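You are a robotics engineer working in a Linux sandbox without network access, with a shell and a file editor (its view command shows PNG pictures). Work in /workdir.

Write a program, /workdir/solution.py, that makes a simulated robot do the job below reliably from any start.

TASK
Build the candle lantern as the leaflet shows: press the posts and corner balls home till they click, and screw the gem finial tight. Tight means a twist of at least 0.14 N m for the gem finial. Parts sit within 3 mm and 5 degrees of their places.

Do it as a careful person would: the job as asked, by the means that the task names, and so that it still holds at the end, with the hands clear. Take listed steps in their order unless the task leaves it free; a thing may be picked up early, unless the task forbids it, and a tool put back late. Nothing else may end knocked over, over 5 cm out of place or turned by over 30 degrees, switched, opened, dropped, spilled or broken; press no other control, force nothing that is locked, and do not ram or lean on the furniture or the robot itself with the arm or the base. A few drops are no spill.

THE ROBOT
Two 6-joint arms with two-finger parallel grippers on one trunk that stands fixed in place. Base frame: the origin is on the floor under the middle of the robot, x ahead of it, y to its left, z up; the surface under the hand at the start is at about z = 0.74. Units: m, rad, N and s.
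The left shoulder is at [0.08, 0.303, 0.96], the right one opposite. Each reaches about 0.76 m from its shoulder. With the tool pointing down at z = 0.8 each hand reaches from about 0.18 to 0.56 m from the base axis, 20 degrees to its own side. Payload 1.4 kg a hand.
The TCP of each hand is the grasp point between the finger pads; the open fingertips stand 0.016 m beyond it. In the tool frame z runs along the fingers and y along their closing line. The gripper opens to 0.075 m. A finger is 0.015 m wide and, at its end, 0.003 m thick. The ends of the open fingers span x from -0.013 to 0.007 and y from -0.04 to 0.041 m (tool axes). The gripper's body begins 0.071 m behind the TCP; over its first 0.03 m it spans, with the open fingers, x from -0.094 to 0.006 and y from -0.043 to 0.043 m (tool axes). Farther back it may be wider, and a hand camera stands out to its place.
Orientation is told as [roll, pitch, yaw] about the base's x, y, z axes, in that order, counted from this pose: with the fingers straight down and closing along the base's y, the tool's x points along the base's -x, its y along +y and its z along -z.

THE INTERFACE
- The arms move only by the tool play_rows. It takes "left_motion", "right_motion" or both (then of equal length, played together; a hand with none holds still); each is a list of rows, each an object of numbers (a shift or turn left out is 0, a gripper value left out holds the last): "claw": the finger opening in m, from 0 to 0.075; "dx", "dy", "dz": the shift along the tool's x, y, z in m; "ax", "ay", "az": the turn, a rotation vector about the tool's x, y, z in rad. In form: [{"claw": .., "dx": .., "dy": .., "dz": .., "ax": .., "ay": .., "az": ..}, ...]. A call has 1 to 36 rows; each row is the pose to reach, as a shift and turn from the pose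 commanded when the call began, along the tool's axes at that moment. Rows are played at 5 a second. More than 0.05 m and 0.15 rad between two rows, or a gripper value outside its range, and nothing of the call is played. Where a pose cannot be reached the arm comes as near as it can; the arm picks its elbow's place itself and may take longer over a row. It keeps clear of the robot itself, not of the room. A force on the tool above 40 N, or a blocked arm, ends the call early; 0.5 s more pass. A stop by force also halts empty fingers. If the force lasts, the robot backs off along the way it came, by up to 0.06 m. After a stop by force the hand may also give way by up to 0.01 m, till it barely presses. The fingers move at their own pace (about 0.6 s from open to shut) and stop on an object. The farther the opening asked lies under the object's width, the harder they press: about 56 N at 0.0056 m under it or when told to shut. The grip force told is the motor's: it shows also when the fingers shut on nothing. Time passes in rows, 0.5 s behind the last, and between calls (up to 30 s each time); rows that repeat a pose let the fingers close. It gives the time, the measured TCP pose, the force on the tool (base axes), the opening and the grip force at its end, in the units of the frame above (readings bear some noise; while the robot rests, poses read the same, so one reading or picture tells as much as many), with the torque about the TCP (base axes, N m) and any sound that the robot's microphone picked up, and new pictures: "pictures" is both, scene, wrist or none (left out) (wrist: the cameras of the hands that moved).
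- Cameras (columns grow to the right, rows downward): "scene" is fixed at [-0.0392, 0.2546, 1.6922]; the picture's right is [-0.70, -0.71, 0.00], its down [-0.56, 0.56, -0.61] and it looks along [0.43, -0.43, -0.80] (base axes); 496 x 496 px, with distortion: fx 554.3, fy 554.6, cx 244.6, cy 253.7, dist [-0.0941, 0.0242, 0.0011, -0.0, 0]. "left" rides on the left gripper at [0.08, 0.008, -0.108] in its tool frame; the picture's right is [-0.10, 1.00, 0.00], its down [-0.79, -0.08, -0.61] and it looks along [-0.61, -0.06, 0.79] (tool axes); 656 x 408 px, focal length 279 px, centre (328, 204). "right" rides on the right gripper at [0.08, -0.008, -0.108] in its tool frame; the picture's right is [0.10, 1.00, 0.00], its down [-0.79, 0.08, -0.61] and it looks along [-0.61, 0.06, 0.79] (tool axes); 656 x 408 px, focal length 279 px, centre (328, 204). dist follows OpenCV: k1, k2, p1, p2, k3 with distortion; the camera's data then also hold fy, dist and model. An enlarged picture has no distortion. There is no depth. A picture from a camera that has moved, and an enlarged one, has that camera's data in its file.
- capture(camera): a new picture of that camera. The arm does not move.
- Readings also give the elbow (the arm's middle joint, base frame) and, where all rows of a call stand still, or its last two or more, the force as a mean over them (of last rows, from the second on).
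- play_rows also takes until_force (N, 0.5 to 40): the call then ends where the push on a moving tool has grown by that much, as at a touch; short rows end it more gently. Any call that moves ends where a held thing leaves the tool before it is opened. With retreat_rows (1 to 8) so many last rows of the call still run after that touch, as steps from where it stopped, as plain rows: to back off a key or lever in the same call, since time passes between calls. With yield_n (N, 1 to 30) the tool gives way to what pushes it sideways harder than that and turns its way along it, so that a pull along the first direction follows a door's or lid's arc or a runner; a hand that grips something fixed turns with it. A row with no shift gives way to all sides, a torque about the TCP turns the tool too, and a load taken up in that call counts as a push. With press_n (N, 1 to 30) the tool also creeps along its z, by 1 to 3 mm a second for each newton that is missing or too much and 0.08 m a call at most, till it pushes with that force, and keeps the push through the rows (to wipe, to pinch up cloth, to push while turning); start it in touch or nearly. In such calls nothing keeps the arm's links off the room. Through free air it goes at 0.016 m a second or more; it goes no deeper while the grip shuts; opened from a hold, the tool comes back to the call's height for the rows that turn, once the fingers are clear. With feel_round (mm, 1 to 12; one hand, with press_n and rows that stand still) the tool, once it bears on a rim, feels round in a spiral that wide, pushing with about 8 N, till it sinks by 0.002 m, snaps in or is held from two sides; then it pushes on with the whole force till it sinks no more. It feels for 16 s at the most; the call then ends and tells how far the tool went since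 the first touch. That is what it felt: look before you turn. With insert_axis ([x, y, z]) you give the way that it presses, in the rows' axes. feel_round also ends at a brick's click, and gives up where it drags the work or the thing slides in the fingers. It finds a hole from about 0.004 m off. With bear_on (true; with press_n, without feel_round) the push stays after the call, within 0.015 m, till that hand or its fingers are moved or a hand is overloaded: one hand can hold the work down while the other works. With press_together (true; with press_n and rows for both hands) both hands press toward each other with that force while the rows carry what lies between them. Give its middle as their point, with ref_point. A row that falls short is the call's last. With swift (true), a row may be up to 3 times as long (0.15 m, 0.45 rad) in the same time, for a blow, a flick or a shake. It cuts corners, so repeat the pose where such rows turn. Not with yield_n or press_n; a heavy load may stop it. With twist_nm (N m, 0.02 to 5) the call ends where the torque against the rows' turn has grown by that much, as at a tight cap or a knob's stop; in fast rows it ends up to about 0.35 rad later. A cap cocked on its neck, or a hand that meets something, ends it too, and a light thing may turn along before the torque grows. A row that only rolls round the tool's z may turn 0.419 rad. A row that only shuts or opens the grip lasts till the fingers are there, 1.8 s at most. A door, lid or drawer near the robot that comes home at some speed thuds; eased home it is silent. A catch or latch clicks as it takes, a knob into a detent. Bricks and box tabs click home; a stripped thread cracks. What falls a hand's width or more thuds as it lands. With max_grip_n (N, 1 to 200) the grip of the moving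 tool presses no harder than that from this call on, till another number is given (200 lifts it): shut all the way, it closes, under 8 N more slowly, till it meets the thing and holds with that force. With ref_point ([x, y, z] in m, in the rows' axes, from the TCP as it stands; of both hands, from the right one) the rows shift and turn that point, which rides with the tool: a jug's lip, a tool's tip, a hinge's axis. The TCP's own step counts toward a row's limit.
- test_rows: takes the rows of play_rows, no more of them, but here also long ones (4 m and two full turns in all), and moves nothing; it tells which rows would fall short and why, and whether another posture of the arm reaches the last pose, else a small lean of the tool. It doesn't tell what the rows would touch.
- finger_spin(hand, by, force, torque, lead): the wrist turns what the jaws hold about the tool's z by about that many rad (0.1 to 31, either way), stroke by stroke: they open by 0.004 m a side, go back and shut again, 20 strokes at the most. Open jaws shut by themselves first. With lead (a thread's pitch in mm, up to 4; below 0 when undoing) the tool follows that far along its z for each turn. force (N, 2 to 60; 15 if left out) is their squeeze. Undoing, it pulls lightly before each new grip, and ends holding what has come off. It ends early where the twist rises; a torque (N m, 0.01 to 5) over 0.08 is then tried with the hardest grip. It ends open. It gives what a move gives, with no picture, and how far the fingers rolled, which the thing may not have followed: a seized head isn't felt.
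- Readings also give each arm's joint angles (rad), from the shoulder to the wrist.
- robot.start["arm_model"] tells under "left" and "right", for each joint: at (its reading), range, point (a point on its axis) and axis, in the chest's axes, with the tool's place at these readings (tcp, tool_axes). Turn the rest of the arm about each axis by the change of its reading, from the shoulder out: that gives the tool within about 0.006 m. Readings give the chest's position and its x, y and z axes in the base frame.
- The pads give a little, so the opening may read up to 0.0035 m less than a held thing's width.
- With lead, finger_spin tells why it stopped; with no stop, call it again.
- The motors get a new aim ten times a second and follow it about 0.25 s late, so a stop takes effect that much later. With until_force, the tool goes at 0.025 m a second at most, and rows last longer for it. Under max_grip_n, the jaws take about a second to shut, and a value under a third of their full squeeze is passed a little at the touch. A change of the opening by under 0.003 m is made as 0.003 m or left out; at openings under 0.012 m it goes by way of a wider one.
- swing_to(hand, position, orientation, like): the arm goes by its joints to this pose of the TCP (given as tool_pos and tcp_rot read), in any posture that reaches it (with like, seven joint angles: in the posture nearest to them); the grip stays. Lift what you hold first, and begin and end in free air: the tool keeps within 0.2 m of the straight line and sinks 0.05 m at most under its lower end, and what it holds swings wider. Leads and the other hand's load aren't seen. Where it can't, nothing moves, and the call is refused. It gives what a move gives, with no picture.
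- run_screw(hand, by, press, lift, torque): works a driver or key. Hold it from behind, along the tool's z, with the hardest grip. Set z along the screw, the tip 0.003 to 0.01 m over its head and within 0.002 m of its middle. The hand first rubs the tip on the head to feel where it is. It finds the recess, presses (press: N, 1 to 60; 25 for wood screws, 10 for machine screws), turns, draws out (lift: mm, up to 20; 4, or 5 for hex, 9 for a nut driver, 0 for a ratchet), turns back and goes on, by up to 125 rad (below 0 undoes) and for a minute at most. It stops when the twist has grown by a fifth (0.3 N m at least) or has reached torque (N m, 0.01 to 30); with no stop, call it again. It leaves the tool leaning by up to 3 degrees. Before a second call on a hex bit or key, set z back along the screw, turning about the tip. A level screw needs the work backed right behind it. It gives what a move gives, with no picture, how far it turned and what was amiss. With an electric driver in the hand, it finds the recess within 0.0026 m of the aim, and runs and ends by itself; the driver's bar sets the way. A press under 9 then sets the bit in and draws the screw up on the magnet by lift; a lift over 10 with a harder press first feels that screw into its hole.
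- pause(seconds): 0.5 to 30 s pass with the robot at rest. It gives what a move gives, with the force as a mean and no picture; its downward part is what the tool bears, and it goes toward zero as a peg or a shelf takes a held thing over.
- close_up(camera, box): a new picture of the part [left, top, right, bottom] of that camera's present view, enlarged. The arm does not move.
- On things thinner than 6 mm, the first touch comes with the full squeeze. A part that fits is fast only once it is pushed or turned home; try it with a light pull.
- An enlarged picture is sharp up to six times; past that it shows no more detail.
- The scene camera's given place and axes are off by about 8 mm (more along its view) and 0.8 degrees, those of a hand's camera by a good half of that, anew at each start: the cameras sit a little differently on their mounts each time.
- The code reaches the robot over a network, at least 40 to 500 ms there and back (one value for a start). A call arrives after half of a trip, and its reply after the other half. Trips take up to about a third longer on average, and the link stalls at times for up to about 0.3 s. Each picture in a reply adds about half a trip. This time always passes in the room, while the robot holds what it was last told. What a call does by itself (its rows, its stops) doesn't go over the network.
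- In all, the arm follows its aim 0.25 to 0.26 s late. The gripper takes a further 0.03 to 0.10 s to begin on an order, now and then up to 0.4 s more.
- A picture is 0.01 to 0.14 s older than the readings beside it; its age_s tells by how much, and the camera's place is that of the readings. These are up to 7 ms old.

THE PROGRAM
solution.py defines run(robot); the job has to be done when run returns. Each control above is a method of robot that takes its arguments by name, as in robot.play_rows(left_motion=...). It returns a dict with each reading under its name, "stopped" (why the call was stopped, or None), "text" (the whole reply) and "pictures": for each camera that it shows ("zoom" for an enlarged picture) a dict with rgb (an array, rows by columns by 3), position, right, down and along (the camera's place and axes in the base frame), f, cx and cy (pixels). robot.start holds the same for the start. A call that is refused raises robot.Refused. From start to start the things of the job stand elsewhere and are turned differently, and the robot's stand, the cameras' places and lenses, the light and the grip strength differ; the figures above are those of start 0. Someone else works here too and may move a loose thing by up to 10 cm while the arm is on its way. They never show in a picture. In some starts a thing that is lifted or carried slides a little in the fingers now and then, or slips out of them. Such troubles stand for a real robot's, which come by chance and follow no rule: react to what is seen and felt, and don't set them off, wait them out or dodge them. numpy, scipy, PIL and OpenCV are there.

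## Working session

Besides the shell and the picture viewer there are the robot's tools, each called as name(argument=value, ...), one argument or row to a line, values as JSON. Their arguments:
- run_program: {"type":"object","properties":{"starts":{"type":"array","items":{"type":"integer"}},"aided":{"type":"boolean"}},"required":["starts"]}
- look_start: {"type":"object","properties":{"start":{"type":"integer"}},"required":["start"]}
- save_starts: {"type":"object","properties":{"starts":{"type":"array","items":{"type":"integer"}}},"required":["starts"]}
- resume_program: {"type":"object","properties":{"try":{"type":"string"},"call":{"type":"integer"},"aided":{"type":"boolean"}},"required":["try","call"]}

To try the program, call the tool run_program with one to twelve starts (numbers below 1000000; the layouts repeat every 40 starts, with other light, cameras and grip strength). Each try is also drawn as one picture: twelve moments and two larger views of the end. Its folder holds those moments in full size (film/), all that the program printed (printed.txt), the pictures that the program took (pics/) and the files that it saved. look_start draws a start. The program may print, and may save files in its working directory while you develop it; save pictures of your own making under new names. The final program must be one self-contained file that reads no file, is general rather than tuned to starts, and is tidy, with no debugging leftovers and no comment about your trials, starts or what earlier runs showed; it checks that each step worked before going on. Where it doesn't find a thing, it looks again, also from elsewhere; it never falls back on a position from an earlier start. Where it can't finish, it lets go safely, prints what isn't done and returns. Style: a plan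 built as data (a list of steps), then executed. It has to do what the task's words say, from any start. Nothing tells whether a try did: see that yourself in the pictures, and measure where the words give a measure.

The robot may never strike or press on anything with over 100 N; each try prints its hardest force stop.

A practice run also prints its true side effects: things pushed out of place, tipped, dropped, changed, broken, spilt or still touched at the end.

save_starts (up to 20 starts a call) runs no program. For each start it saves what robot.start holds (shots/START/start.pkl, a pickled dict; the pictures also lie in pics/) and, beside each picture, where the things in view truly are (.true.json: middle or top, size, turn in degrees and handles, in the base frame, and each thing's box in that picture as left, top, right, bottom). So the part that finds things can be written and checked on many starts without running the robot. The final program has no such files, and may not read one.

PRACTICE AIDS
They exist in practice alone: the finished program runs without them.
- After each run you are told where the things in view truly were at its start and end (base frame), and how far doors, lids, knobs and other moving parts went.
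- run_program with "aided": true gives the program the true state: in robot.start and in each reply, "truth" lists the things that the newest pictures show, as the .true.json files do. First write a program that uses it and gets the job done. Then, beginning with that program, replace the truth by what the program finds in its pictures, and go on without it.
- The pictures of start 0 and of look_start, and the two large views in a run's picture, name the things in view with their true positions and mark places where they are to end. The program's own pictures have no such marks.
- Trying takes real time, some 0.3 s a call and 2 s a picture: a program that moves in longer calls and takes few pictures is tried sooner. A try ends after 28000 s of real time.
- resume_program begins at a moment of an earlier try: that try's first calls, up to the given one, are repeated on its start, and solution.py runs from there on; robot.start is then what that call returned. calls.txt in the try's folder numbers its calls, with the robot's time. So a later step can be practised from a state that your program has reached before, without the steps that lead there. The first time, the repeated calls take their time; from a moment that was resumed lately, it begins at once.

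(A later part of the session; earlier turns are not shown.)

```bash
cd /workdir; cat src/i_station.py src/j_grasps.py
```

```text
# ---------------------------------------------------------------------------
# The work station: getting about, looking and searching
# ---------------------------------------------------------------------------

KIT = {"plinth": PLINTH, "rack": FULL_RACK, "tray": TRAY, "frame": FRAME, "roof": ROOF, "cup": CUP, "candle": CANDLE,
       "finial": FINIAL, **{f"ball {n}": BALL for n in (1, 2, 3, 4)}, **{f"post {n}": POST for n in (1, 2, 3, 4)},
       "mirror": MIRROR, **{f"pane {n}": PANE for n in (1, 2, 3)}}
LEAFLET = Shape().solid([(x, y, z) for y in (-900, 900) for x, z in ((155, 0), (293, 260), (400, 0), (400, 260))])
UNSEEN = Shape().solid(box_corners((160, 700), (-900, 900), (740, 880))).add(LEAFLET, pose((0.33, 0, TABLE)))
TABLE_SPOTS = np.array(list(itertools.product(np.arange(0.13, 0.66, 0.02), np.arange(-0.8, 0.7, 0.02), (TABLE + 0.015,))))
ON_TABLE = spread(np.array([2.5, 2.5, 0.1]) * MM, np.array([0.05, 0.05, 2.5]) * DEG)
IN_SEAT = spread(0.4 * MM, 1.2 * DEG)
SURE = {FULL_RACK: 0.38, RACK: 0.38, TRAY: 0.38, BALL: 0.45, PLINTH: 0.52}


class Station:
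    def __init__(self, robot):
        self.robot, self.belief, self.rng = robot, Belief(), np.random.default_rng(0)
        self.arms = [Arm(robot, self.belief, name) for name in ("right", "left")]
        self.bodies = {name: Body(self.belief, kind, name) for name, kind in KIT.items()}
        self.plinth, self.rack, self.stocked = self.bodies["plinth"], self.bodies["rack"], False
        self.last_seen = None

    def other(self, arm):
        return self.arms[arm is self.arms[0]]

    def located(self):
        return [body for body in self.bodies.values() if body.root().parent]

    def missing(self):
        return [body for body in self.bodies.values() if not body.parent]

    # Getting about

    def room(self, arm=None, without=(), extra=()):
        """What stands on the table; for a given arm also the other arm."""
        things = [(body.shape, body.pose()) for body in self.located()
                  if body not in without and body.root().parent is self.belief]
        things.append((LEAFLET, pose(self.rack.T[:3, 3])) if self.rack.parent else (UNSEEN, np.eye(4)))
        room = Room(things + list(extra))
        if arm:
            room.other = self.other(arm).obstacle()
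        return room

    def travel(self, arm, T, claw=None, room=None):
        """Takes the tool to T along a free path."""
        room = room or self.room(arm)
        path = room.path(arm.chain, arm.posture(), arm.chain.solve(T)[0], arm.spheres(claw), self.rng)
        if path is None:
            raise Trouble(f"the {arm.name} arm finds no free way")
        stopped = arm.swing([arm.joints_for(arm.chain.tool(q))[0] for q in path], claw)
        if stopped or np.linalg.norm(gap(T, arm.pose())[:3]) > 15 * MM:
            raise Trouble(f"the {arm.name} arm did not arrive ({stopped})")

    def park(self, arm):
        side = np.sign(arm.chain.base[1])
        T = tool_pose((0.23, 0.54 * side, 1.0), 0.9 * side)
        if np.linalg.norm(gap(T, arm.pose())[:3]) > 0.05:
            self.travel(arm, T)

    # Looking

    def screens(self, camera, body, T=None):
        """All that may stand between a camera and a body."""
        eye = camera.pose()[:3, 3]
        middle, radius = (body.pose()[:3, 3], 0.05) if body in self.arms else (
            moved(body.pose() if T is None else T, body.kind.middle), body.kind.radius)
        screens = [(arm.shape, arm.pose(), (0.8 if arm.camera is camera else 2) * MM)
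                   for arm in self.arms if arm is not body and np.linalg.norm(arm.pose()[:3, 3] - eye) < 0.45]
        for thing in self.located():
            centre = moved(thing.pose(), thing.kind.middle)
            nearest = eye + (middle - eye) * np.clip((centre - eye) @ (middle - eye) / np.sum((middle - eye) ** 2), 0, 1)
            if thing is not body and np.linalg.norm(centre - nearest) < radius + thing.kind.radius and thing.kind is not TRAY:
                screens.append((thing.shape, thing.pose(), -MM if thing is getattr(body, "parent", None) else 0.6 * MM))
        return screens

    def learn(self, camera, body, fit):
        """Takes a fit into the belief; a body that is not where it was thought to be has shifted."""
        if getattr(body, "kind", None) is BALL and fit.T[:3, 2] @ body.pose()[:3, 2] < 0.97:
            body.T = pose(body.T[:3, 3], (inv(body.parent.pose()) @ fit.T)[:3, :3])
            body.loosen(spread(0, 10 * DEG))
        sight = fit.T[:3, 3] - camera.pose()[:3, 3]
        bias = spread(0.1 * MM, 0.15 * DEG) + block_diag(0.004 ** 2 * np.outer(sight, sight), np.zeros((3, 3)))
        soften = np.linalg.inv(np.eye(6) + fit.info @ bias)
        info, pull = soften @ fit.info, soften @ (fit.info @ gap(fit.T, body.pose()) + fit.pull)
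        for looser in (1, 4, 25, 0):
            H, cov = self.belief.relation(body, camera)
            weighed = np.linalg.solve(np.eye(6) + info @ cov, pull)
            fit.surprise = weighed @ cov @ weighed
            if fit.surprise < 22 or not looser or body in self.arms:
                break
            for shifted in {body, body.root()}:
                shifted.loosen(looser * shifted.play)
        self.belief.update(H, info, pull)

    def measure(self, camera, picture, body):
        """Fits a body to the picture near where it is expected. None if it is out of sight, else whether it is there."""
        cov, screens = 3 * self.belief.relation(body, camera)[1] + spread(0.5 * MM, 0.5 * DEG), self.screens(camera, body)
        play = np.zeros((6, 6))
        for link in {body, body.root()} if body not in self.arms else ():
            outer = carry(link.pose(), body.pose()) @ both(link.parent.pose())
            play += outer @ link.play @ outer.T
        sure = SURE.get(getattr(body, "kind", None), 0.56)
        fit = fit_part(picture, camera.pose(), body, body.pose(), cov + play, screens)
        if fit.support < sure + 0.1 and fit.seen > 0.12:
            farther = fit_part(picture, camera.pose(), body, body.pose(), cov + 12 * play, screens)
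            fit = farther if farther.support > max(sure, fit.support + 0.08) else fit
        self.fit = fit
        if fit.seen < 0.12:
            return None
        if fit.support > sure - 0.12:
            self.learn(camera, body, fit)
        return fit.support > sure - 0.12

    def look(self, arm, *groups):
        """One close picture for each group of bodies; tells for each body what measure does."""
        seen = {}
        for group in groups:
            points = [moved(body.pose(), np.vstack(body.shape.corners[:2] + body.shape.corners[4:6] if body in self.arms
                                                   else body.shape.corners)) for body in group]
            picture = arm.camera.shoot(np.vstack(points), 4.5)
            for body in group:
                seen[body] = self.measure(arm.camera, picture, body)
        return seen

    # Searching

    def vacant(self, spots):
        """Whether a thing that is still missing could lie at each spot."""
        free = np.all((spots[:, :2] > TABLE_SPOTS[0, :2]) & (spots[:, :2] < TABLE_SPOTS[-1, :2]), axis=1)
        for body in self.located():
            if body.parent is self.belief and body.kind not in (RACK, TRAY):
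                free &= np.linalg.norm(spots - moved(body.T, body.kind.middle), axis=1) > 0.6 * body.kind.radius
        return free & (LEAFLET.distance(spots - self.rack.T[:3, 3]) > 0 if self.rack.parent else True)

    def examine(self, camera, wide, body, guess):
        """The best fit of a missing body to a close picture of a place, over all the ways that it can lie."""
        kind, middle = body.kind, moved(guess, body.kind.middle)
        picture, guesses = wide, [guess]
        if kind.radius < 0.12:
            picture = camera.shoot(middle + 1.2 * kind.radius * np.vstack([np.eye(3), -np.eye(3)]))
            near = sightings(picture, camera.pose(), kind, kind.rests,
                             lambda spots: np.linalg.norm(spots - middle, axis=1) < 8 * MM + 0.25 * kind.radius)
            guesses = [T for _, T in near[:2 * len(kind.rests)]] or guesses
        J = camera.jacobian()[3:5]
        askew, sight = math.sqrt(np.trace(J @ self.belief.cov @ J.T)), middle - camera.pose()[:3, 3]
        lean = math.hypot(askew, (0.5 if kind in FLAT else 9) * DEG)
        cov = spread(2 * MM + 0.02 * kind.radius, (lean, lean, 6 * DEG))
        cov[:3, :3] += np.outer(sight, sight) * (0.02 ** 2 + askew ** 2)
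        screens = self.screens(camera, body, guess)
        fits = [(fit_part(picture, camera.pose(), body, T, cov, screens, 2), T) for T in guesses]
        fit, T = max(fits, key=lambda entry: entry[0].evidence)
        self.picture, self.fit = picture, fit
        fit.colour = picture.share(kind.tint, picture.project(moved(inv(camera.pose()) @ fit.T, kind.core)))
        return fit, T

    def identify(self, camera, wide, bodies, rests):
        """Looks in a picture for missing bodies of one kind."""
        kind = bodies[0].kind
        for score, guess in sightings(wide, camera.pose(), kind, kind.rests[:rests], self.vacant)[:len(bodies) + 3]:
            middle = moved(guess, kind.middle)[None]
            hidden = any(shape.hides(moved(inv(T), camera.pose()[:3, 3]), moved(inv(T), middle), 2 * MM)[0]
                         for shape, T, _ in self.screens(camera, bodies[0], guess)) and kind.radius < 0.12
            if score < 0.3 or hidden or not self.vacant(middle)[0]:
                continue
            fit, T = self.examine(camera, wide, bodies[0], guess)
            if fit.support > SURE.get(kind, 0.6) and fit.seen > (0.4 if kind.radius > 0.12 else 0.6) and fit.colour > 0.65:
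                body, flat = bodies.pop(0), kind in FLAT
                lean = (0.05 if flat else 8) * DEG
                body.put(self.belief, T, spread((0.05, 0.05, (0.1 if flat else 5) * MM), (lean, lean, 15 * DEG)),
                         ON_TABLE if flat else spread(2.5 * MM, 3 * DEG))
                self.learn(camera, body, fit)
                if kind is FULL_RACK:
                    body.kind = RACK
                    for post, hole in zip([post for post in self.missing() if post.kind is POST], POST_HOLES):
                        post.put(body, hole, IN_SEAT)
                if not bodies:
                    return

    def stock_rack(self, camera, picture):
        """The rack's slots hold the panes; the golden one is the mirror."""
        view = inv(camera.pose()) @ self.rack.T
        gold = np.array([picture.share(GOLD, picture.project(moved(view @ slot, PANE.core))) for slot in PANE_SLOTS])
        self.stocked = np.sort(gold)[-1] > np.sort(gold)[-2] + 0.4
        panes = [body for body in self.bodies.values() if body.kind in (MIRROR, PANE)]
        for pane, slot in zip(panes, np.argsort(-gold)) if self.stocked else ():
            pane.put(self.rack, PANE_SLOTS[slot], spread(np.array([0.5, 2, 0.3]) * MM, np.array([0.2, 2.5, 0.6]) * DEG))

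    def settle(self, body):
        """A loose thing rests on the table or on a mat."""
        T = body.pose()
        corners = moved(T, body.kind.corners)
        ground = Room([(mat.shape, mat.T) for mat in self.located() if mat.kind in (RACK, TRAY)]).heights(corners)[:, 0]
        above = corners[:, 2] - ground
        if body.parent is self.belief and np.ptp(ground) < MM and abs(above.min()) < 7 * MM:
            H = body.jacobian()[2:3] + np.cross(corners[above.argmin()] - T[:3, 3], UP) @ body.jacobian()[3:]
            info = np.array([[(1.2 * MM) ** -2]])
            self.belief.update(H, info, info[0] * -above.min())

    def viewpoints(self, arm):
        """Tool poses high over the table, and how well each shows each spot of it."""
        side, draw = np.sign(arm.chain.base[1]), self.rng.uniform
        tools = np.array([tool_pose(arm.chain.base * [1, 1, 0] + turn(UP * swing) @ (draw(0.2, 0.42), 0, draw(0.97, 1.05)),
                                    swing + draw(-1.8, 1.8), draw(-0.45, 0.2))
                          for swing in side * draw(-1.2, 1.0, 900)])
        tools = tools[self.room().costs(arm.chain, tools, arm.spheres(), least=18 * MM) < 2][:200]
        spots = np.array([moved(inv(T @ arm.camera.T), TABLE_SPOTS) for T in tools])
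        beside_hand = spots[..., 1] < np.maximum(-0.16 * spots[..., 2], 1.1 * np.abs(spots[..., 0]) - 0.3 * spots[..., 2])
        nearness = np.clip(2.6 - 4.5 * np.linalg.norm(spots, axis=-1), 0, 1)
        return [(arm, T) for T in tools], arm.camera.lens.shows(spots, 30) * beside_hand * nearness

    def search(self, wanted, near=None):
        """Looks from one place after another till the wanted bodies are found."""
        views, shown = zip(*(self.viewpoints(arm) for arm in self.arms if not arm.held))
        views, shown = sum(views, []), np.vstack(shown)
        eyes = np.array([(T @ arm.camera.T)[:3, 3] for arm, T in views])
        chances = 0.1 + np.exp(-np.sum((TABLE_SPOTS - (0.4, -0.12, TABLE)) ** 2 / np.array([0.2, 0.5, 1]) ** 2, axis=1))
        if near is not None:
            chances += 30 * np.exp(-np.sum((TABLE_SPOTS - near)[:, :2] ** 2, axis=1) / 0.13 ** 2)
        for attempt in range(16):
            if all(body.parent for body in wanted):
                return
            best = (shown @ (chances * self.vacant(TABLE_SPOTS))).argmax()
            arm, T = views[best]
            chances *= 1 - 0.75 * shown[best]
            shown[np.linalg.norm(eyes - eyes[best], axis=1) < 0.07] *= 0.4
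            if not arm.reaches([T]):
                continue
            self.park(self.other(arm))
            self.travel(arm, T, None if arm.opening < 20 * MM else 14 * MM)
            wide = arm.camera.shoot()
            for body in self.located():
                if body.kind in FLAT:
                    self.measure(arm.camera, wide, body)
            for kind in dict.fromkeys(body.kind for body in self.missing()):
                bodies = [body for body in self.missing() if body.kind is kind]
                if kind is MIRROR and self.rack.parent and not self.stocked:
                    self.stock_rack(arm.camera, wide)
                elif bodies and (self.rack.parent or kind in (PLINTH, FULL_RACK)) and (self.stocked or kind is not PANE):
                    self.identify(arm.camera, wide, bodies, 1 if kind is FINIAL else None)
        if not all(body.parent for body in wanted):
            raise Trouble("cannot find the " + ", ".join(body.name for body in wanted if not body.parent))


# ---------------------------------------------------------------------------
# Choosing grasps
# ---------------------------------------------------------------------------

GAPE = 13 * MM          # the fingers open this much wider than a part to take it
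SLACK = 7 * MM          # and this much to let it go
HOVER = 18 * MM         # a part is brought this high over the mouth of its seat
HAND_OVER = 7.0


def backed(distance):
    return lambda T: T @ pose((0, 0, -distance))


def lifted(height):
    return lambda T: raised(T, height)


def standoff(kind, grasp):
    """How far back from a grasp the fingers are well clear of the part."""
    return float(np.clip(FINGER[0, 0] * MM - moved(inv(grasp), kind.corners)[:, 2].min() + 18 * MM, 35 * MM, 70 * MM))


def steepness(tools):
    return (np.arccos(np.clip(-tools[..., 2, 2], -1, 1)) / 0.65) ** 2


def spheres_at(opening):
    return hand_spheres(round(min(opening, WIDEST) / MM))


@functools.lru_cache(maxsize=None)
def awkwardness(kind):
    """The cost of each grasp by itself: only the fingers' pads may touch the part."""
    opening = round((kind.width + SLACK) / MM)
    spheres = hand_spheres(opening)
    free = [min((kind.shape.distance(moved(grasp, spheres[:, :3])) - spheres[:, 3]).min(),
                hand_hull(opening).distance(moved(inv(grasp), skin(kind))).min()) for grasp in kind.grasps]
    return np.where(np.array(free) > 0.3 * MM, kind.awkward, NEVER)


def crowding(kind, grasp, others):
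    """The cost of a second hand at each of the other grasps while one holds the part."""
    opening = round(kind.width / MM)
    spheres, between = hand_spheres(opening).astype(np.float32), inv(grasp) @ others
    apart = np.flatnonzero(between[:, 2, 2] < 0.4)
    free = np.full(len(others), -1.0)
    free[apart] = np.min([
        (hand_hull(opening).distance((spheres[:, :3] @ T[:, :3, :3].transpose(0, 2, 1) + T[:, None, :3, 3]).reshape(-1, 3))
         .reshape(-1, len(spheres)) - spheres[:, 3]).min(1) for T in (between[apart], np.linalg.inv(between[apart]))], axis=0)
    return np.where(free > 0.5 * MM, 4 * MM / (np.abs(free) + MM), NEVER)


@functools.lru_cache(maxsize=None)
def pair_costs(kind):
    """For each two grasps, the cost of passing the part from the first to the second."""
    usable = np.flatnonzero(awkwardness(kind) < NEVER)
    turns = kind.turns[::max(1, len(kind.turns) // 4)]
    costs = np.full((len(kind.grasps),) * 2, NEVER)
    for first in usable:
        seconds = usable[usable >= first]
        costs[first, seconds] = costs[seconds, first] = crowding(
            kind, kind.grasps[first], (turns[:, None] @ kind.grasps[seconds]).reshape(-1, 4, 4)).reshape(len(turns), -1).min(0)
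    return costs + awkwardness(kind) + HAND_OVER


def pick_costs(room, arm, part, gape):
    """By turn and grasp."""
    kind = part.kind
    tools = part.pose() @ kind.turns[:, None] @ kind.grasps
    lifts = [backed(0.05), lifted(0.035)]
    return room.costs(arm.chain, tools, spheres_at(kind.width + gape), lifts) + steepness(tools) + awkwardness(kind)


def place_costs(room, arm, kind, seat, grasps):
    """By turn and grasp."""
    tools = seat @ kind.turns[:, None] @ grasps
    lifts = [lifted(kind.entry + HOVER), backed(0.035)]
    return room.costs(arm.chain, tools, spheres_at(kind.width + SLACK), lifts) + steepness(tools) * (8 if kind is FINIAL else 1)


def meetings(room, giver, taker, options, costs, rng):
    """(cost, pose of the held part, option) for places in the air where the taker can come to the options."""
    part, count = giver.held, 8000
    places = np.tile(np.eye(4), (count, 1, 1))
    places[:, :3, :3] = Rotation.random(count, rng).as_matrix()
    places[:, :3, 3] = rng.uniform((0.24, -0.14, 0.93), (0.44, 0.14, 1.1), (count, 3))
    tools = places @ pose(-part.kind.pad)
    keep = (giver.chain.solve(tools)[1] > 0.15) & (tools[:, 2, 2] < 0.3)
    places, best = tools[keep] @ part.T, np.argsort(costs)[:40]
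    best = best[costs[best] < NEVER]
    reached = np.minimum(*(taker.chain.solve(way(places[:, None] @ options[best]))[1] for way in (backed(0), backed(0.045))))
    rough = np.where(reached > 0.12, costs[best] + 0.012 / np.maximum(reached, 0.1) ** 2 + 4 * places[:, 2:3, 3], NEVER)
    where, which = np.unravel_index(np.argsort(rough, axis=None)[:min(400, (rough < NEVER).sum())], rough.shape)
    total = (costs[best[which]] + room.costs(giver.chain, places[where] @ inv(part.T), giver.spheres(), least=15 * MM)
             + room.costs(taker.chain, places[where] @ options[best[which]], spheres_at(part.kind.width + GAPE),
                          [backed(0.045)], 15 * MM))
    return [(total[k], places[where[k]], options[best[which[k]]]) for k in np.argsort(total)[:8] if total[k] < NEVER]
```

```bash
cd /workdir; cat src/k_skills.py src/l_plan.py; cat dev/hook.py
```

```text
# ---------------------------------------------------------------------------
# Handling the parts
# ---------------------------------------------------------------------------

class Handler(Station):
    def steer(self, arm, goal, point=(0, 0, 0), within=(1, 1, 2), stride=8 * MM):
        """Brings the tool to a pose in free air, till a point that rides with it is within so many mm of its place."""
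        aim = goal
        for _ in range(4):
            if arm.glide(aim, stride):
                raise Trouble(f"the {arm.name} hand was stopped ({arm.reply['stopped']})")
            miss = moved(goal, point) - moved(arm.pose(), point)
            close = np.abs(miss) < np.array(within) * MM
            if close.all() or np.linalg.norm(miss) > 8 * MM:
                return
            aim = pose(-miss * np.where(close, 1, 0.15)) @ goal

    def lose(self, part):
        """Forgets where a part is, but for the place around which to search."""
        if part.parent in self.arms:
            part.parent.held = None
        self.last_seen, part.parent = moved(part.pose(), part.kind.middle), None
        raise Trouble(f"the {part.name} is not where it should be")

    def approach(self, arm, part, grasp, gape):
        """Comes up to a part with open fingers, looking on the way."""
        planned, far = part.pose() @ grasp, standoff(part.kind, grasp)
        self.travel(arm, backed(far)(planned), min(part.kind.width + gape, WIDEST))
        for distance in (far - 14 * MM, 0):
            seen = self.look(arm, [part], [arm])[part]
            shift = gap(part.pose() @ grasp, planned)
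            if not seen and part.parent not in self.arms:
                arm.glide(backed(far)(planned))
                self.lose(part)
            if np.linalg.norm(shift[:3]) > 15 * MM or np.linalg.norm(shift[3:]) > 14 * DEG:
                arm.glide(backed(far)(planned))
                raise Trouble(f"the {part.name} lies otherwise than it seemed")
            self.steer(arm, backed(distance)(part.pose() @ grasp), within=(1.2, 1.2, 1.5 if distance == 0 else 3))

    def close(self, arm, part, grasp):
        """Shuts the fingers on a part, which they centre and square up between them."""
        kind = part.kind
        arm.grip(0)
        if not -4.5 * MM < arm.opening - kind.width < 2.5 * MM:
            arm.grip(kind.width + GAPE)
            arm.glide(backed(standoff(kind, grasp))(arm.pose()))
            part.loosen(4 * part.play)
            raise Trouble(f"the fingers did not get hold of the {part.name}")
        pinch = grasp @ pose(kind.pad)
        step = gap(inv(arm.pose()) @ part.pose() @ pinch, pose(kind.pad)) * (1, 0, 1, kind is BALL, 1, kind is BALL)
        T = nudged(pose(kind.pad), step) @ inv(pinch)
        lever = carry(pose(kind.pad), T)
        cov, play = (lever @ spread(np.array(shifts) * MM, np.array(turns) * DEG) @ lever.T for shifts, turns in (
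            ((1.2, 0.3, 1.2), (8, 8, 8) if kind is BALL else (1, 2.5, 1)), ((1.5, 0.2, 1.5), (0.7, 3, 0.7))))
        part.put(arm, T, cov, play)
        arm.held = part

    def check_hold(self, arm):
        """Looks at what the hand holds: it may have slid in the fingers, or out of them."""
        part = arm.held
        part.loosen(0.05 * part.play)
        if arm.opening < part.kind.width - 5 * MM:
            self.lose(part)
        if not self.look(arm, [part])[part]:
            part.loosen(16 * part.play)
            if not self.look(arm, [part])[part] and part.kind.width < 5 * MM:
                self.lose(part)

    def pick(self, arm, part, grasp, gape):
        self.approach(arm, part, grasp, gape)
        self.close(arm, part, grasp)
        arm.glide(raised(arm.pose(), 0.035), 6 * MM)
        self.check_hold(arm)

    def let_go(self, arm, gape=SLACK):
        """Opens the fingers and draws the hand back from the part."""
        part = arm.held
        distance, arm.held = standoff(part.kind, inv(part.T)), None
        arm.grip(part.kind.width + gape)
        way = -arm.pose()[:3, 2] + (UP if gape == SLACK else 0)
        arm.glide(pose(unit(way) * distance) @ arm.pose(), 8 * MM)

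    def meet(self, giver, options, costs):
        """Brings the held part to where the other hand can come to one of the options, and tells which."""
        taker, part = self.other(giver), giver.held
        for _, place, option in meetings(self.room(), giver, taker, options, costs, self.rng):
            if giver.reaches([place @ inv(part.T)]):
                self.park(taker)
                self.travel(giver, place @ inv(part.T))
                self.check_hold(giver)
                return option
        raise Trouble(f"the hands cannot meet at the {part.name}")

    def hand_over(self, giver, values):
        """Passes the held part to the other hand, in the grasp of least value."""
        taker, part, kind = self.other(giver), giver.held, giver.held.kind
        options = (kind.turns[::1 if kind.spins else 2, None] @ kind.grasps).reshape(-1, 4, 4)
        costs = np.tile(values + awkwardness(kind), len(options) // len(values))
        usable = costs < NEVER
        costs[usable] += crowding(kind, inv(part.T), options[usable])
        grasp = self.meet(giver, options, costs)
        self.approach(taker, part, grasp, GAPE)
        distance = standoff(kind, inv(part.T))
        self.close(taker, part, grasp)
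        giver.held = None
        giver.grip(kind.width + GAPE)
        giver.glide(backed(distance)(giver.pose()), 8 * MM)
        self.look(giver, [part])
        self.check_hold(taker)

    def inspect(self, arm):
        """Shows the underside of the held part to the other hand's camera."""
        viewer, part = self.other(arm), arm.held
        ways = itertools.product(np.arange(0, 2 * math.pi, 0.5), (0.45, 0.65))
        options = np.array([backed(0.04)(tool_pose((0, 0, 0), yaw, math.pi - tilt)) for yaw, tilt in ways])
        option = self.meet(arm, options, crowding(part.kind, inv(part.T), options))
        self.travel(viewer, part.pose() @ option, 30 * MM)
        return self.look(viewer, [part])[part] and part.pose()[:3, 2] @ unit(part.pose()[:3, 3] - viewer.camera.pose()[:3, 3]) > 0.3

    def values(self, kind, seat, hand_overs, without):
        """For each arm and grasp, the cost of getting the part into its seat from there."""
        room = self.room(without=without)
        direct = {arm: place_costs(room, arm, kind, seat, kind.grasps).min(0) for arm in self.arms}
        values = direct
        for _ in range(hand_overs):
            values = {arm: np.minimum(direct[arm], (pair_costs(kind) + values[self.other(arm)]).min(1)) for arm in self.arms}
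        return values

    def fetch(self, parts, seat):
        """Picks up the one of the parts that is easiest to bring into the seat."""
        kind, room, choices = parts[0].kind, self.room(), []
        for part in parts:
            self.settle(part)
        for hand_overs, gape in ((0, GAPE), (2, GAPE), (2, SLACK)):
            if not choices or min(choice[0] for choice in choices) > (HAND_OVER + 8 if gape == GAPE else 30):
                values = self.values(kind, seat, hand_overs, parts)
                for part, arm in itertools.product(parts, self.arms):
                    costs = pick_costs(room, arm, part, gape) + values[arm] + 3 * (gape < GAPE)
                    for k, g in zip(*np.unravel_index(np.argsort(costs, axis=None)[:40], costs.shape)):
                        if costs[k, g] < NEVER:
                            choices.append((costs[k, g], arm, part, kind.turns[k] @ kind.grasps[g], gape))
        for cost, arm, part, grasp, gape in sorted(choices, key=lambda choice: choice[0]):
            self.park(self.other(arm))
            if arm.reaches([backed(standoff(kind, grasp))(part.pose() @ grasp), part.pose() @ grasp]):
                log("FETCH", part.name, arm.name, "cost %.1f" % cost, "tilt %.0f" % (math.acos(-(part.pose() @ grasp)[2, 2]) / DEG), grasp[:3, 3] / MM)
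                self.pick(arm, part, grasp, gape)
                return arm
        raise Trouble(f"no hand can take the {parts[0].name}")


# ---------------------------------------------------------------------------
# Putting the lantern together
# ---------------------------------------------------------------------------

class Fitting:
    """A part in a hand, and the seat that it is to go into."""

    def __init__(self, arm, mate, seat):
        self.arm, self.part, self.mate, self.seat = arm, arm.held, mate, seat

    def tool(self, height, aside=(0, 0)):
        """The tool pose that has the part so high over its seat."""
        return pose(np.r_[aside, height]) @ self.mate.pose() @ self.seat @ inv(self.part.T)

    def miss(self):
        """How far the part is from its seat, as shift and turn."""
        return gap(self.part.pose(), self.mate.pose() @ self.seat)

    def point(self):
        return self.part.T[:3, 3]


class Builder(Handler):
    def __init__(self, robot):
        super().__init__(robot)
        self.seated = {}

    def line_up(self, fitting, step, aside):
        """Brings the part just over its seat, by eye."""
        arm, mate = fitting.arm, fitting.mate
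        guides = [[body] for body in self.located() if body.parent is mate and body.kind is step.guide
                  and np.linalg.norm((body.T - step.seat)[:2, 3]) < 0.08]
        for attempt, height in enumerate(np.array([9, 5, 4, 4]) * MM):
            self.check_hold(arm)
            if mate is not self.belief and self.look(arm, [mate], *guides)[mate] is False:
                arm.glide(raised(arm.pose(), 0.02))
                self.lose(mate.root())
            miss = fitting.miss() - np.r_[aside, step.kind.entry, 0, 0, 0]
            log("ALIGN", miss / U)
            if np.linalg.norm(miss[:2]) > 20 * MM:
                raise Trouble(f"the seat for the {fitting.part.name} has moved")
            if attempt and np.linalg.norm(miss[:2]) < step.within and np.linalg.norm(miss[3:]) < 1.2 * DEG:
                return
            self.steer(arm, fitting.tool(step.kind.entry + height, aside), fitting.point(),
                       (0.7 * step.within / MM, 0.7 * step.within / MM, 2.5), 5 * MM)

    def lower(self, fitting, height, aside):
        """Takes the part down to a height over its seat, or till it bears; tells how high it then is."""
        arm = fitting.arm
        for _ in range(3):
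            before = fitting.miss()[2]
            stopped = arm.glide(fitting.tool(height, aside), 5 * MM, touching=True, until_force=9)
            if not stopped or before - fitting.miss()[2] < 3 * MM:
                break
        if fitting.miss()[2] > height + 3 * MM:
            arm.press(4, fitting.point())
        log("DOWN", fitting.miss() / U)
        return fitting.miss()[2]

    def insert(self, fitting, step):
        """Takes the part into the mouth of its seat, trying a little aside where it stands on the rim."""
        entry = step.kind.entry
        for attempt in range(7):
            aside = turn(UP * 2.4 * attempt)[:2, 0] * min(max(attempt - 1, 0), 3) * 0.6 * MM
            self.line_up(fitting, step, aside)
            if self.lower(fitting, max(entry - 9 * MM, -2 * MM), aside) < max(entry - 3.5 * MM, 2.5 * MM):
                return
            self.look(fitting.arm, [fitting.part], [fitting.mate])
            fitting.arm.glide(fitting.tool(entry + 9 * MM), 5 * MM)
        raise Trouble(f"the {fitting.part.name} does not go in")

    def set_in(self, fitting, step):
        """Takes the part all the way down, and presses it home if it is one that clicks."""
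        arm = fitting.arm
        if fitting.miss()[2] > 2 * MM:
            self.lower(fitting, -2 * MM, fitting.miss()[:2] * (fitting.miss()[2] < 20 * MM))
        for force in step.pushes:
            if not arm.sounds and fitting.miss()[2] < 6 * MM:
                arm.press(force, fitting.point())
                log("PUSHED", force, fitting.miss() / U, arm.sounds)
        self.look(arm, [fitting.part], *[[fitting.mate]] * (fitting.mate is not self.belief))
        log("IN", fitting.miss() / U)
        if not arm.sounds and (step.pushes or fitting.miss()[2] > 3 * MM):
            arm.glide(fitting.tool(step.kind.entry + HOVER), 6 * MM)
            raise Trouble(f"the {fitting.part.name} does not go home")

    def screw_on(self, fitting, step):
        arm = fitting.arm
        for _ in range(3):
            arm.hear(self.robot.finger_spin(hand=arm.name, by=20, force=15, torque=0.2, lead=1.0))
            arm.rest = arm.read
            log("SPUN", fitting.miss() / U, arm.reply["text"][:600])
            self.look(arm, [fitting.part], [fitting.mate])
            log("SEEN", fitting.miss() / U)

    def release(self, fitting):
        """Lets the part go and looks whether it sits in its seat."""
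        arm, part, mate = fitting.arm, fitting.part, fitting.mate
        self.let_go(arm)
        if mate is self.belief:
            part.put(mate, fitting.seat, 2 * ON_TABLE, ON_TABLE)
            return self.look(arm, [part])[part] or self.lose(part)
        part.put(mate, fitting.seat, spread(1.5 * MM, 2 * DEG), IN_SEAT)
        mate.root().loosen(0.1 * ON_TABLE)
        seen = self.look(arm, [mate], [part])[part]
        log("SEATED", seen, fitting.miss() / U)
        if seen is False:
            self.lose(part)
        if np.linalg.norm(fitting.miss()[:3]) > 4 * MM or tilt_of(inv(fitting.seat) @ part.T) > 6 * DEG and part.kind is not BALL:
            raise Trouble(f"the {part.name} does not sit in its seat")
        part.expect(mate, pose(fitting.seat[:3, 3], part.T[:3, :3]), [0.5 * MM] * 3 + [1, 1, 1])

    def fit_in(self, step, mate, seat):
        """One move towards getting a part into a seat; tells whether it is in."""
        kind, there = step.kind, mate.pose() @ seat
        arm = next((arm for arm in self.arms if arm.held), None)
        if not arm:
            arm = self.fetch([body for body in self.located() if body.kind is kind and body not in self.seated.values()], there)
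            if kind is BALL and arm.held.T[2, 2] < 0:
                log("INSPECT", self.inspect(arm), arm.held.T[:3, 2])
            return False
        self.check_hold(arm)
        costs = place_costs(self.room(), arm, kind, there, inv(arm.held.T)[None])[:, 0]
        log("PLACE costs", np.sort(costs)[:3])
        if costs.min() > HAND_OVER + 6:
            values = self.values(kind, there, 1, ())[self.other(arm)]
            if values.min() + HAND_OVER < costs.min():
                self.hand_over(arm, values)
                return False
        self.park(self.other(arm))
        for k in np.argsort(costs)[:(costs < NEVER).sum()]:
            fitting = Fitting(arm, mate, seat @ kind.turns[k])
            if arm.reaches([fitting.tool(kind.entry + HOVER), fitting.tool(0)]):
                self.travel(arm, fitting.tool(kind.entry + HOVER))
                arm.sounds = ""
                self.insert(fitting, step)
                (self.screw_on if kind is FINIAL else self.set_in)(fitting, step)
                self.release(fitting)
                self.seated[step.name] = fitting.part
                return True
        raise Trouble(f"the {arm.held.name} cannot be brought to its seat")

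    def assemble(self, step):
        return self.fit_in(step, self.bodies[step.mate], step.seat)

    def work_place(self):
        """The place for the plinth at which upright hands reach over the whole lantern with most ease."""
        here = pose(self.plinth.pose()[:3, 3] * (1, 1, 0) + TABLE * UP, yawed(yaw_of(self.plinth.pose()))[:3, :3])
        moves = np.array([(0, 0, 0)] + list(itertools.product(np.arange(0.28, 0.42, 0.01) - here[0, 3],
                                                              np.arange(-0.1, 0.101, 0.01), np.arange(-2, 3) * 12 * DEG)))
        places = np.array([nudged(here, np.r_[x, y, 0, 0, 0, yaw]) for x, y, yaw in moves])
        foot = np.array(list(itertools.product(*[np.linspace(-0.07, 0.07, 8)] * 2, (0,))))
        ground = self.room(without=[self.plinth]).heights(foot @ places[:, :3, :3].transpose(0, 2, 1) + places[:, None, :3, 3])
        costs = np.where(ground[..., 4].max(1) > TABLE + MM, NEVER, 5 + 10 * np.linalg.norm(moves * (1, 1, 0.1), axis=1))
        costs[0] = 0
        for kind, seat in HIGH_SEATS:
            tools = places[:, None] @ raised(seat, kind.entry + HOVER) @ kind.turns @ tool_pose((0, 0, kind.top))
            source = next(body for body in self.located() if body.kind is kind).pose()[:3, 3]
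            costs += np.min([np.minimum(0.012 / np.maximum(arm.chain.solve(tools)[1].max(1), 0.001) ** 2, 25)
                             + 3 * (np.linalg.norm((source - arm.chain.base)[:2]) > 0.47) for arm in self.arms], axis=0)
        log("WORK PLACE", moves[costs.argmin()], "cost %.1f, staying %.1f" % (costs.min(), costs[0]))
        return places[costs.argmin()] if costs.argmin() else None

    def bring_near(self, step):
        """Moves the plinth only if the hands would not reach well over it where it stands."""
        if self.plinth.parent is self.belief:
            self.target = self.work_place()
        return self.target is None or self.fit_in(step, self.belief, self.target)


# ---------------------------------------------------------------------------
# The plan
# ---------------------------------------------------------------------------

Step = collections.namedtuple("Step", "name skill kind mate seat within pushes guide", defaults=(None, None, None, MM, (), None))


def seat_at(x, y, z, quarter=0):
    return pose(np.array([x, y, z]) * MM, QUARTERS[quarter])


FAR_TO_NEAR = {"far left": (1, 1), "far right": (1, -1), "near left": (-1, 1), "near right": (-1, -1)}
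PLAN = [
    Step("plinth within reach", Builder.bring_near, PLINTH, within=4 * MM),
    Step("cup in the ring", Builder.assemble, CUP, "plinth", seat_at(0, 0, 21)),
    Step("candle in the cup", Builder.assemble, CANDLE, "cup", seat_at(0, 0, 4)),
    *(Step(f"{corner} post", Builder.assemble, POST, "plinth", seat_at(50 * x, 50 * y, 21), pushes=(12, 20, 28))
      for corner, (x, y) in FAR_TO_NEAR.items()),
    Step("mirror pane at the back", Builder.assemble, MIRROR, "plinth", seat_at(50, 0, 21, 1), guide=POST),
    Step("left lattice pane", Builder.assemble, PANE, "plinth", seat_at(0, 50, 21), guide=POST),
    Step("right lattice pane", Builder.assemble, PANE, "plinth", seat_at(0, -50, 21), guide=POST),
    Step("front lattice pane", Builder.assemble, PANE, "plinth", seat_at(-50, 0, 21, 1), guide=POST),
    Step("top frame", Builder.assemble, FRAME, "plinth", seat_at(0, 0, 119), guide=POST),
    *(Step(f"{corner} ball", Builder.assemble, BALL, "frame", seat_at(53 * x, 53 * y, 22), pushes=(10, 18, 26))
      for corner, (x, y) in FAR_TO_NEAR.items()),
    Step("roof", Builder.assemble, ROOF, "frame", seat_at(0, 0, 14)),
    Step("gem finial", Builder.assemble, FINIAL, "roof", seat_at(0, 0, 34), 0.6 * MM),
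]
HIGH_SEATS = [(step.kind, step.seat) for step in PLAN if step.kind in (MIRROR, PANE)] + [(FINIAL, seat_at(0, 0, 167))]

# ======================= development hook =======================
import pickle,time,io,sys,os,traceback
np.set_printoptions(suppress=True,linewidth=200,precision=2)
U=np.array([MM]*3+[DEG]*3)
LOG=open('log.txt','w');STATE=dict(n=0,pic=0,t=0);T00=time.process_time()
def log(*a):print('[%d %.0f %.0fs]'%(STATE['n'],STATE['t'],time.process_time()-T00),*a,file=LOG,flush=True)
def brief(r):
    o=[]
    for h in('left','right'):
        if STATE.get('hand')in(h,'both') and h+'_force' in r:o.append('F%s T%s w%.1f'%(np.round(r[h+'_force'],0),np.round(r[h+'_torque'],2),r[h+'_opening']*1e3))
    ex={k:v for k,v in r.items() if not k.startswith(('left','right','chest')) and k not in('text','t','pictures','truth') and v}
    return ' '.join(o)+' '+(str(ex) if ex else '')
class Spy:
    def __init__(s,r):s.r=r;s.start=r.start;s.Refused=r.Refused
    def __getattr__(s,n):
        f=getattr(s.r,n)
        def g(**k):
            STATE['n']+=1;r=f(**k);STATE['t']=r.get('t',STATE['t']);STATE['hand']=k.get('hand') or ('left' if 'left_motion' in k else 'right')
            if r.get('truth'):STATE['truth']=r['truth']
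            if n=='test_rows':
                if 'every row is in reach' not in r['text']:log('test_rows',r['text'][:260].replace('\n',' '))
            elif n not in('capture','close_up'):
                rows=k.get('left_motion')or k.get('right_motion')or[]
                log(n,STATE['hand'][0],len(rows),np.array([rows[-1].get(x,0) for x in ROW_KEYS])/U if rows else'',{a:b for a,b in k.items() if'motion'not in a}or'',brief(r))
                if set(k)&{'press_n','twist_nm','by'} or r.get('stopped'):log('   TEXT',' | '.join(l for l in r['text'].split('\n') if not l.startswith(('left','right','chest','t:')))[:500])
            return r
        return g
def overlay(S,camera,pic,body,fit,tag):
    if not SAVE:return
    im=(255*(pic.rgb[:,:,::-1]/255.)**.85).astype(np.uint8)
    if fit.T is not None:
        o=Outline(pic,camera,body.shape,fit.T,STATE['screens'],1200)
        for u in o.pixels:cv2.circle(im,tuple(np.int32(u*16)),9,(0,0,255),-1,cv2.LINE_AA,4)
    cv2.putText(im,tag,(4,400),0,.55,(0,255,0),2)
    os.makedirs('o',exist_ok=True);cv2.imwrite('o/%04d_%s.jpg'%(STATE['n'],getattr(body,'name','').replace(' ','')),im,[cv2.IMWRITE_JPEG_QUALITY,85])
SAVE=True
def wrap(cls,name):
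    f=getattr(cls,name)
    def d(g):setattr(cls,name,lambda *a,**k:g(f,*a,**k));return g
    return d
@wrap(Station,'screens')
def _(f,*a,**k):STATE['screens']=f(*a,**k);return STATE['screens']
@wrap(Station,'measure')
def _(f,S,camera,pictures,body,*a,**k):
    C=camera.pose();before=inv(C)@body.pose();r=f(S,camera,pictures,body,*a,**k);fit=S.fit
    d=gap(C@inv(camera.pose())@body.pose(),C@before)/U
    log('  measure',camera.name[0],body.name,r,'sup %.2f seen %.2f surp %.0f'%(fit.support,fit.seen,getattr(fit,'surprise',-1)),'moved',np.round(d,1),'z%.1f'%(pictures.f/279))
    if r is not None:overlay(S,C,pictures,body,fit,'%d %s %.2f'%(STATE['n'],body.name,fit.support))
    return r
@wrap(Station,'examine')
def _(f,S,camera,wide,body,guess):
    fit,T=f(S,camera,wide,body,guess)
    log('  examine',body.name,'sup %.2f seen %.2f col %.2f'%(fit.support,fit.seen,fit.colour),np.round(moved(fit.T,body.kind.middle),3),'tilt %.0f/%.0f'%(tilt_of(fit.T)/DEG,tilt_of(T)/DEG))
    overlay(S,camera.pose(),S.picture,body,fit,'%d ?%s %.2f c%.2f'%(STATE['n'],body.name,fit.support,fit.colour))
    return fit,T
KINDS={n:v for n,v in globals().items() if isinstance(v,Kind)}
def report(S):
    for b in S.located():
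        T=b.pose();log('   ',b.name,getattr(b.parent,'name','room'),np.round(moved(T,b.kind.middle)*1e3,1),'yaw %.0f tilt %.0f'%(yaw_of(T)/DEG,tilt_of(T)/DEG))
def checkpoint(S,tag):
    class P(pickle.Pickler):
        def persistent_id(s,o):
            if isinstance(o,Spy):return'robot'
            if isinstance(o,Kind):return[n for n,v in KINDS.items() if v is o][0]
            if isinstance(o,type) and globals().get(o.__name__)is o and o.__module__==Station.__module__:return o.__name__
    keep={k:S.__dict__.pop(k) for k in('fit','picture') if k in S.__dict__}
    with open('ck%04d.pkl'%STATE['n'],'wb') as f:P(f).dump((S,STATE['n']))
    S.__dict__.update(keep);log('CHECKPOINT',tag)
def restore(robot,path):
    class Un(pickle.Unpickler):
        def persistent_load(s,i):return robot if i=='robot' else globals()[i]
    S,STATE['n']=Un(open(path,'rb')).load();return S
```

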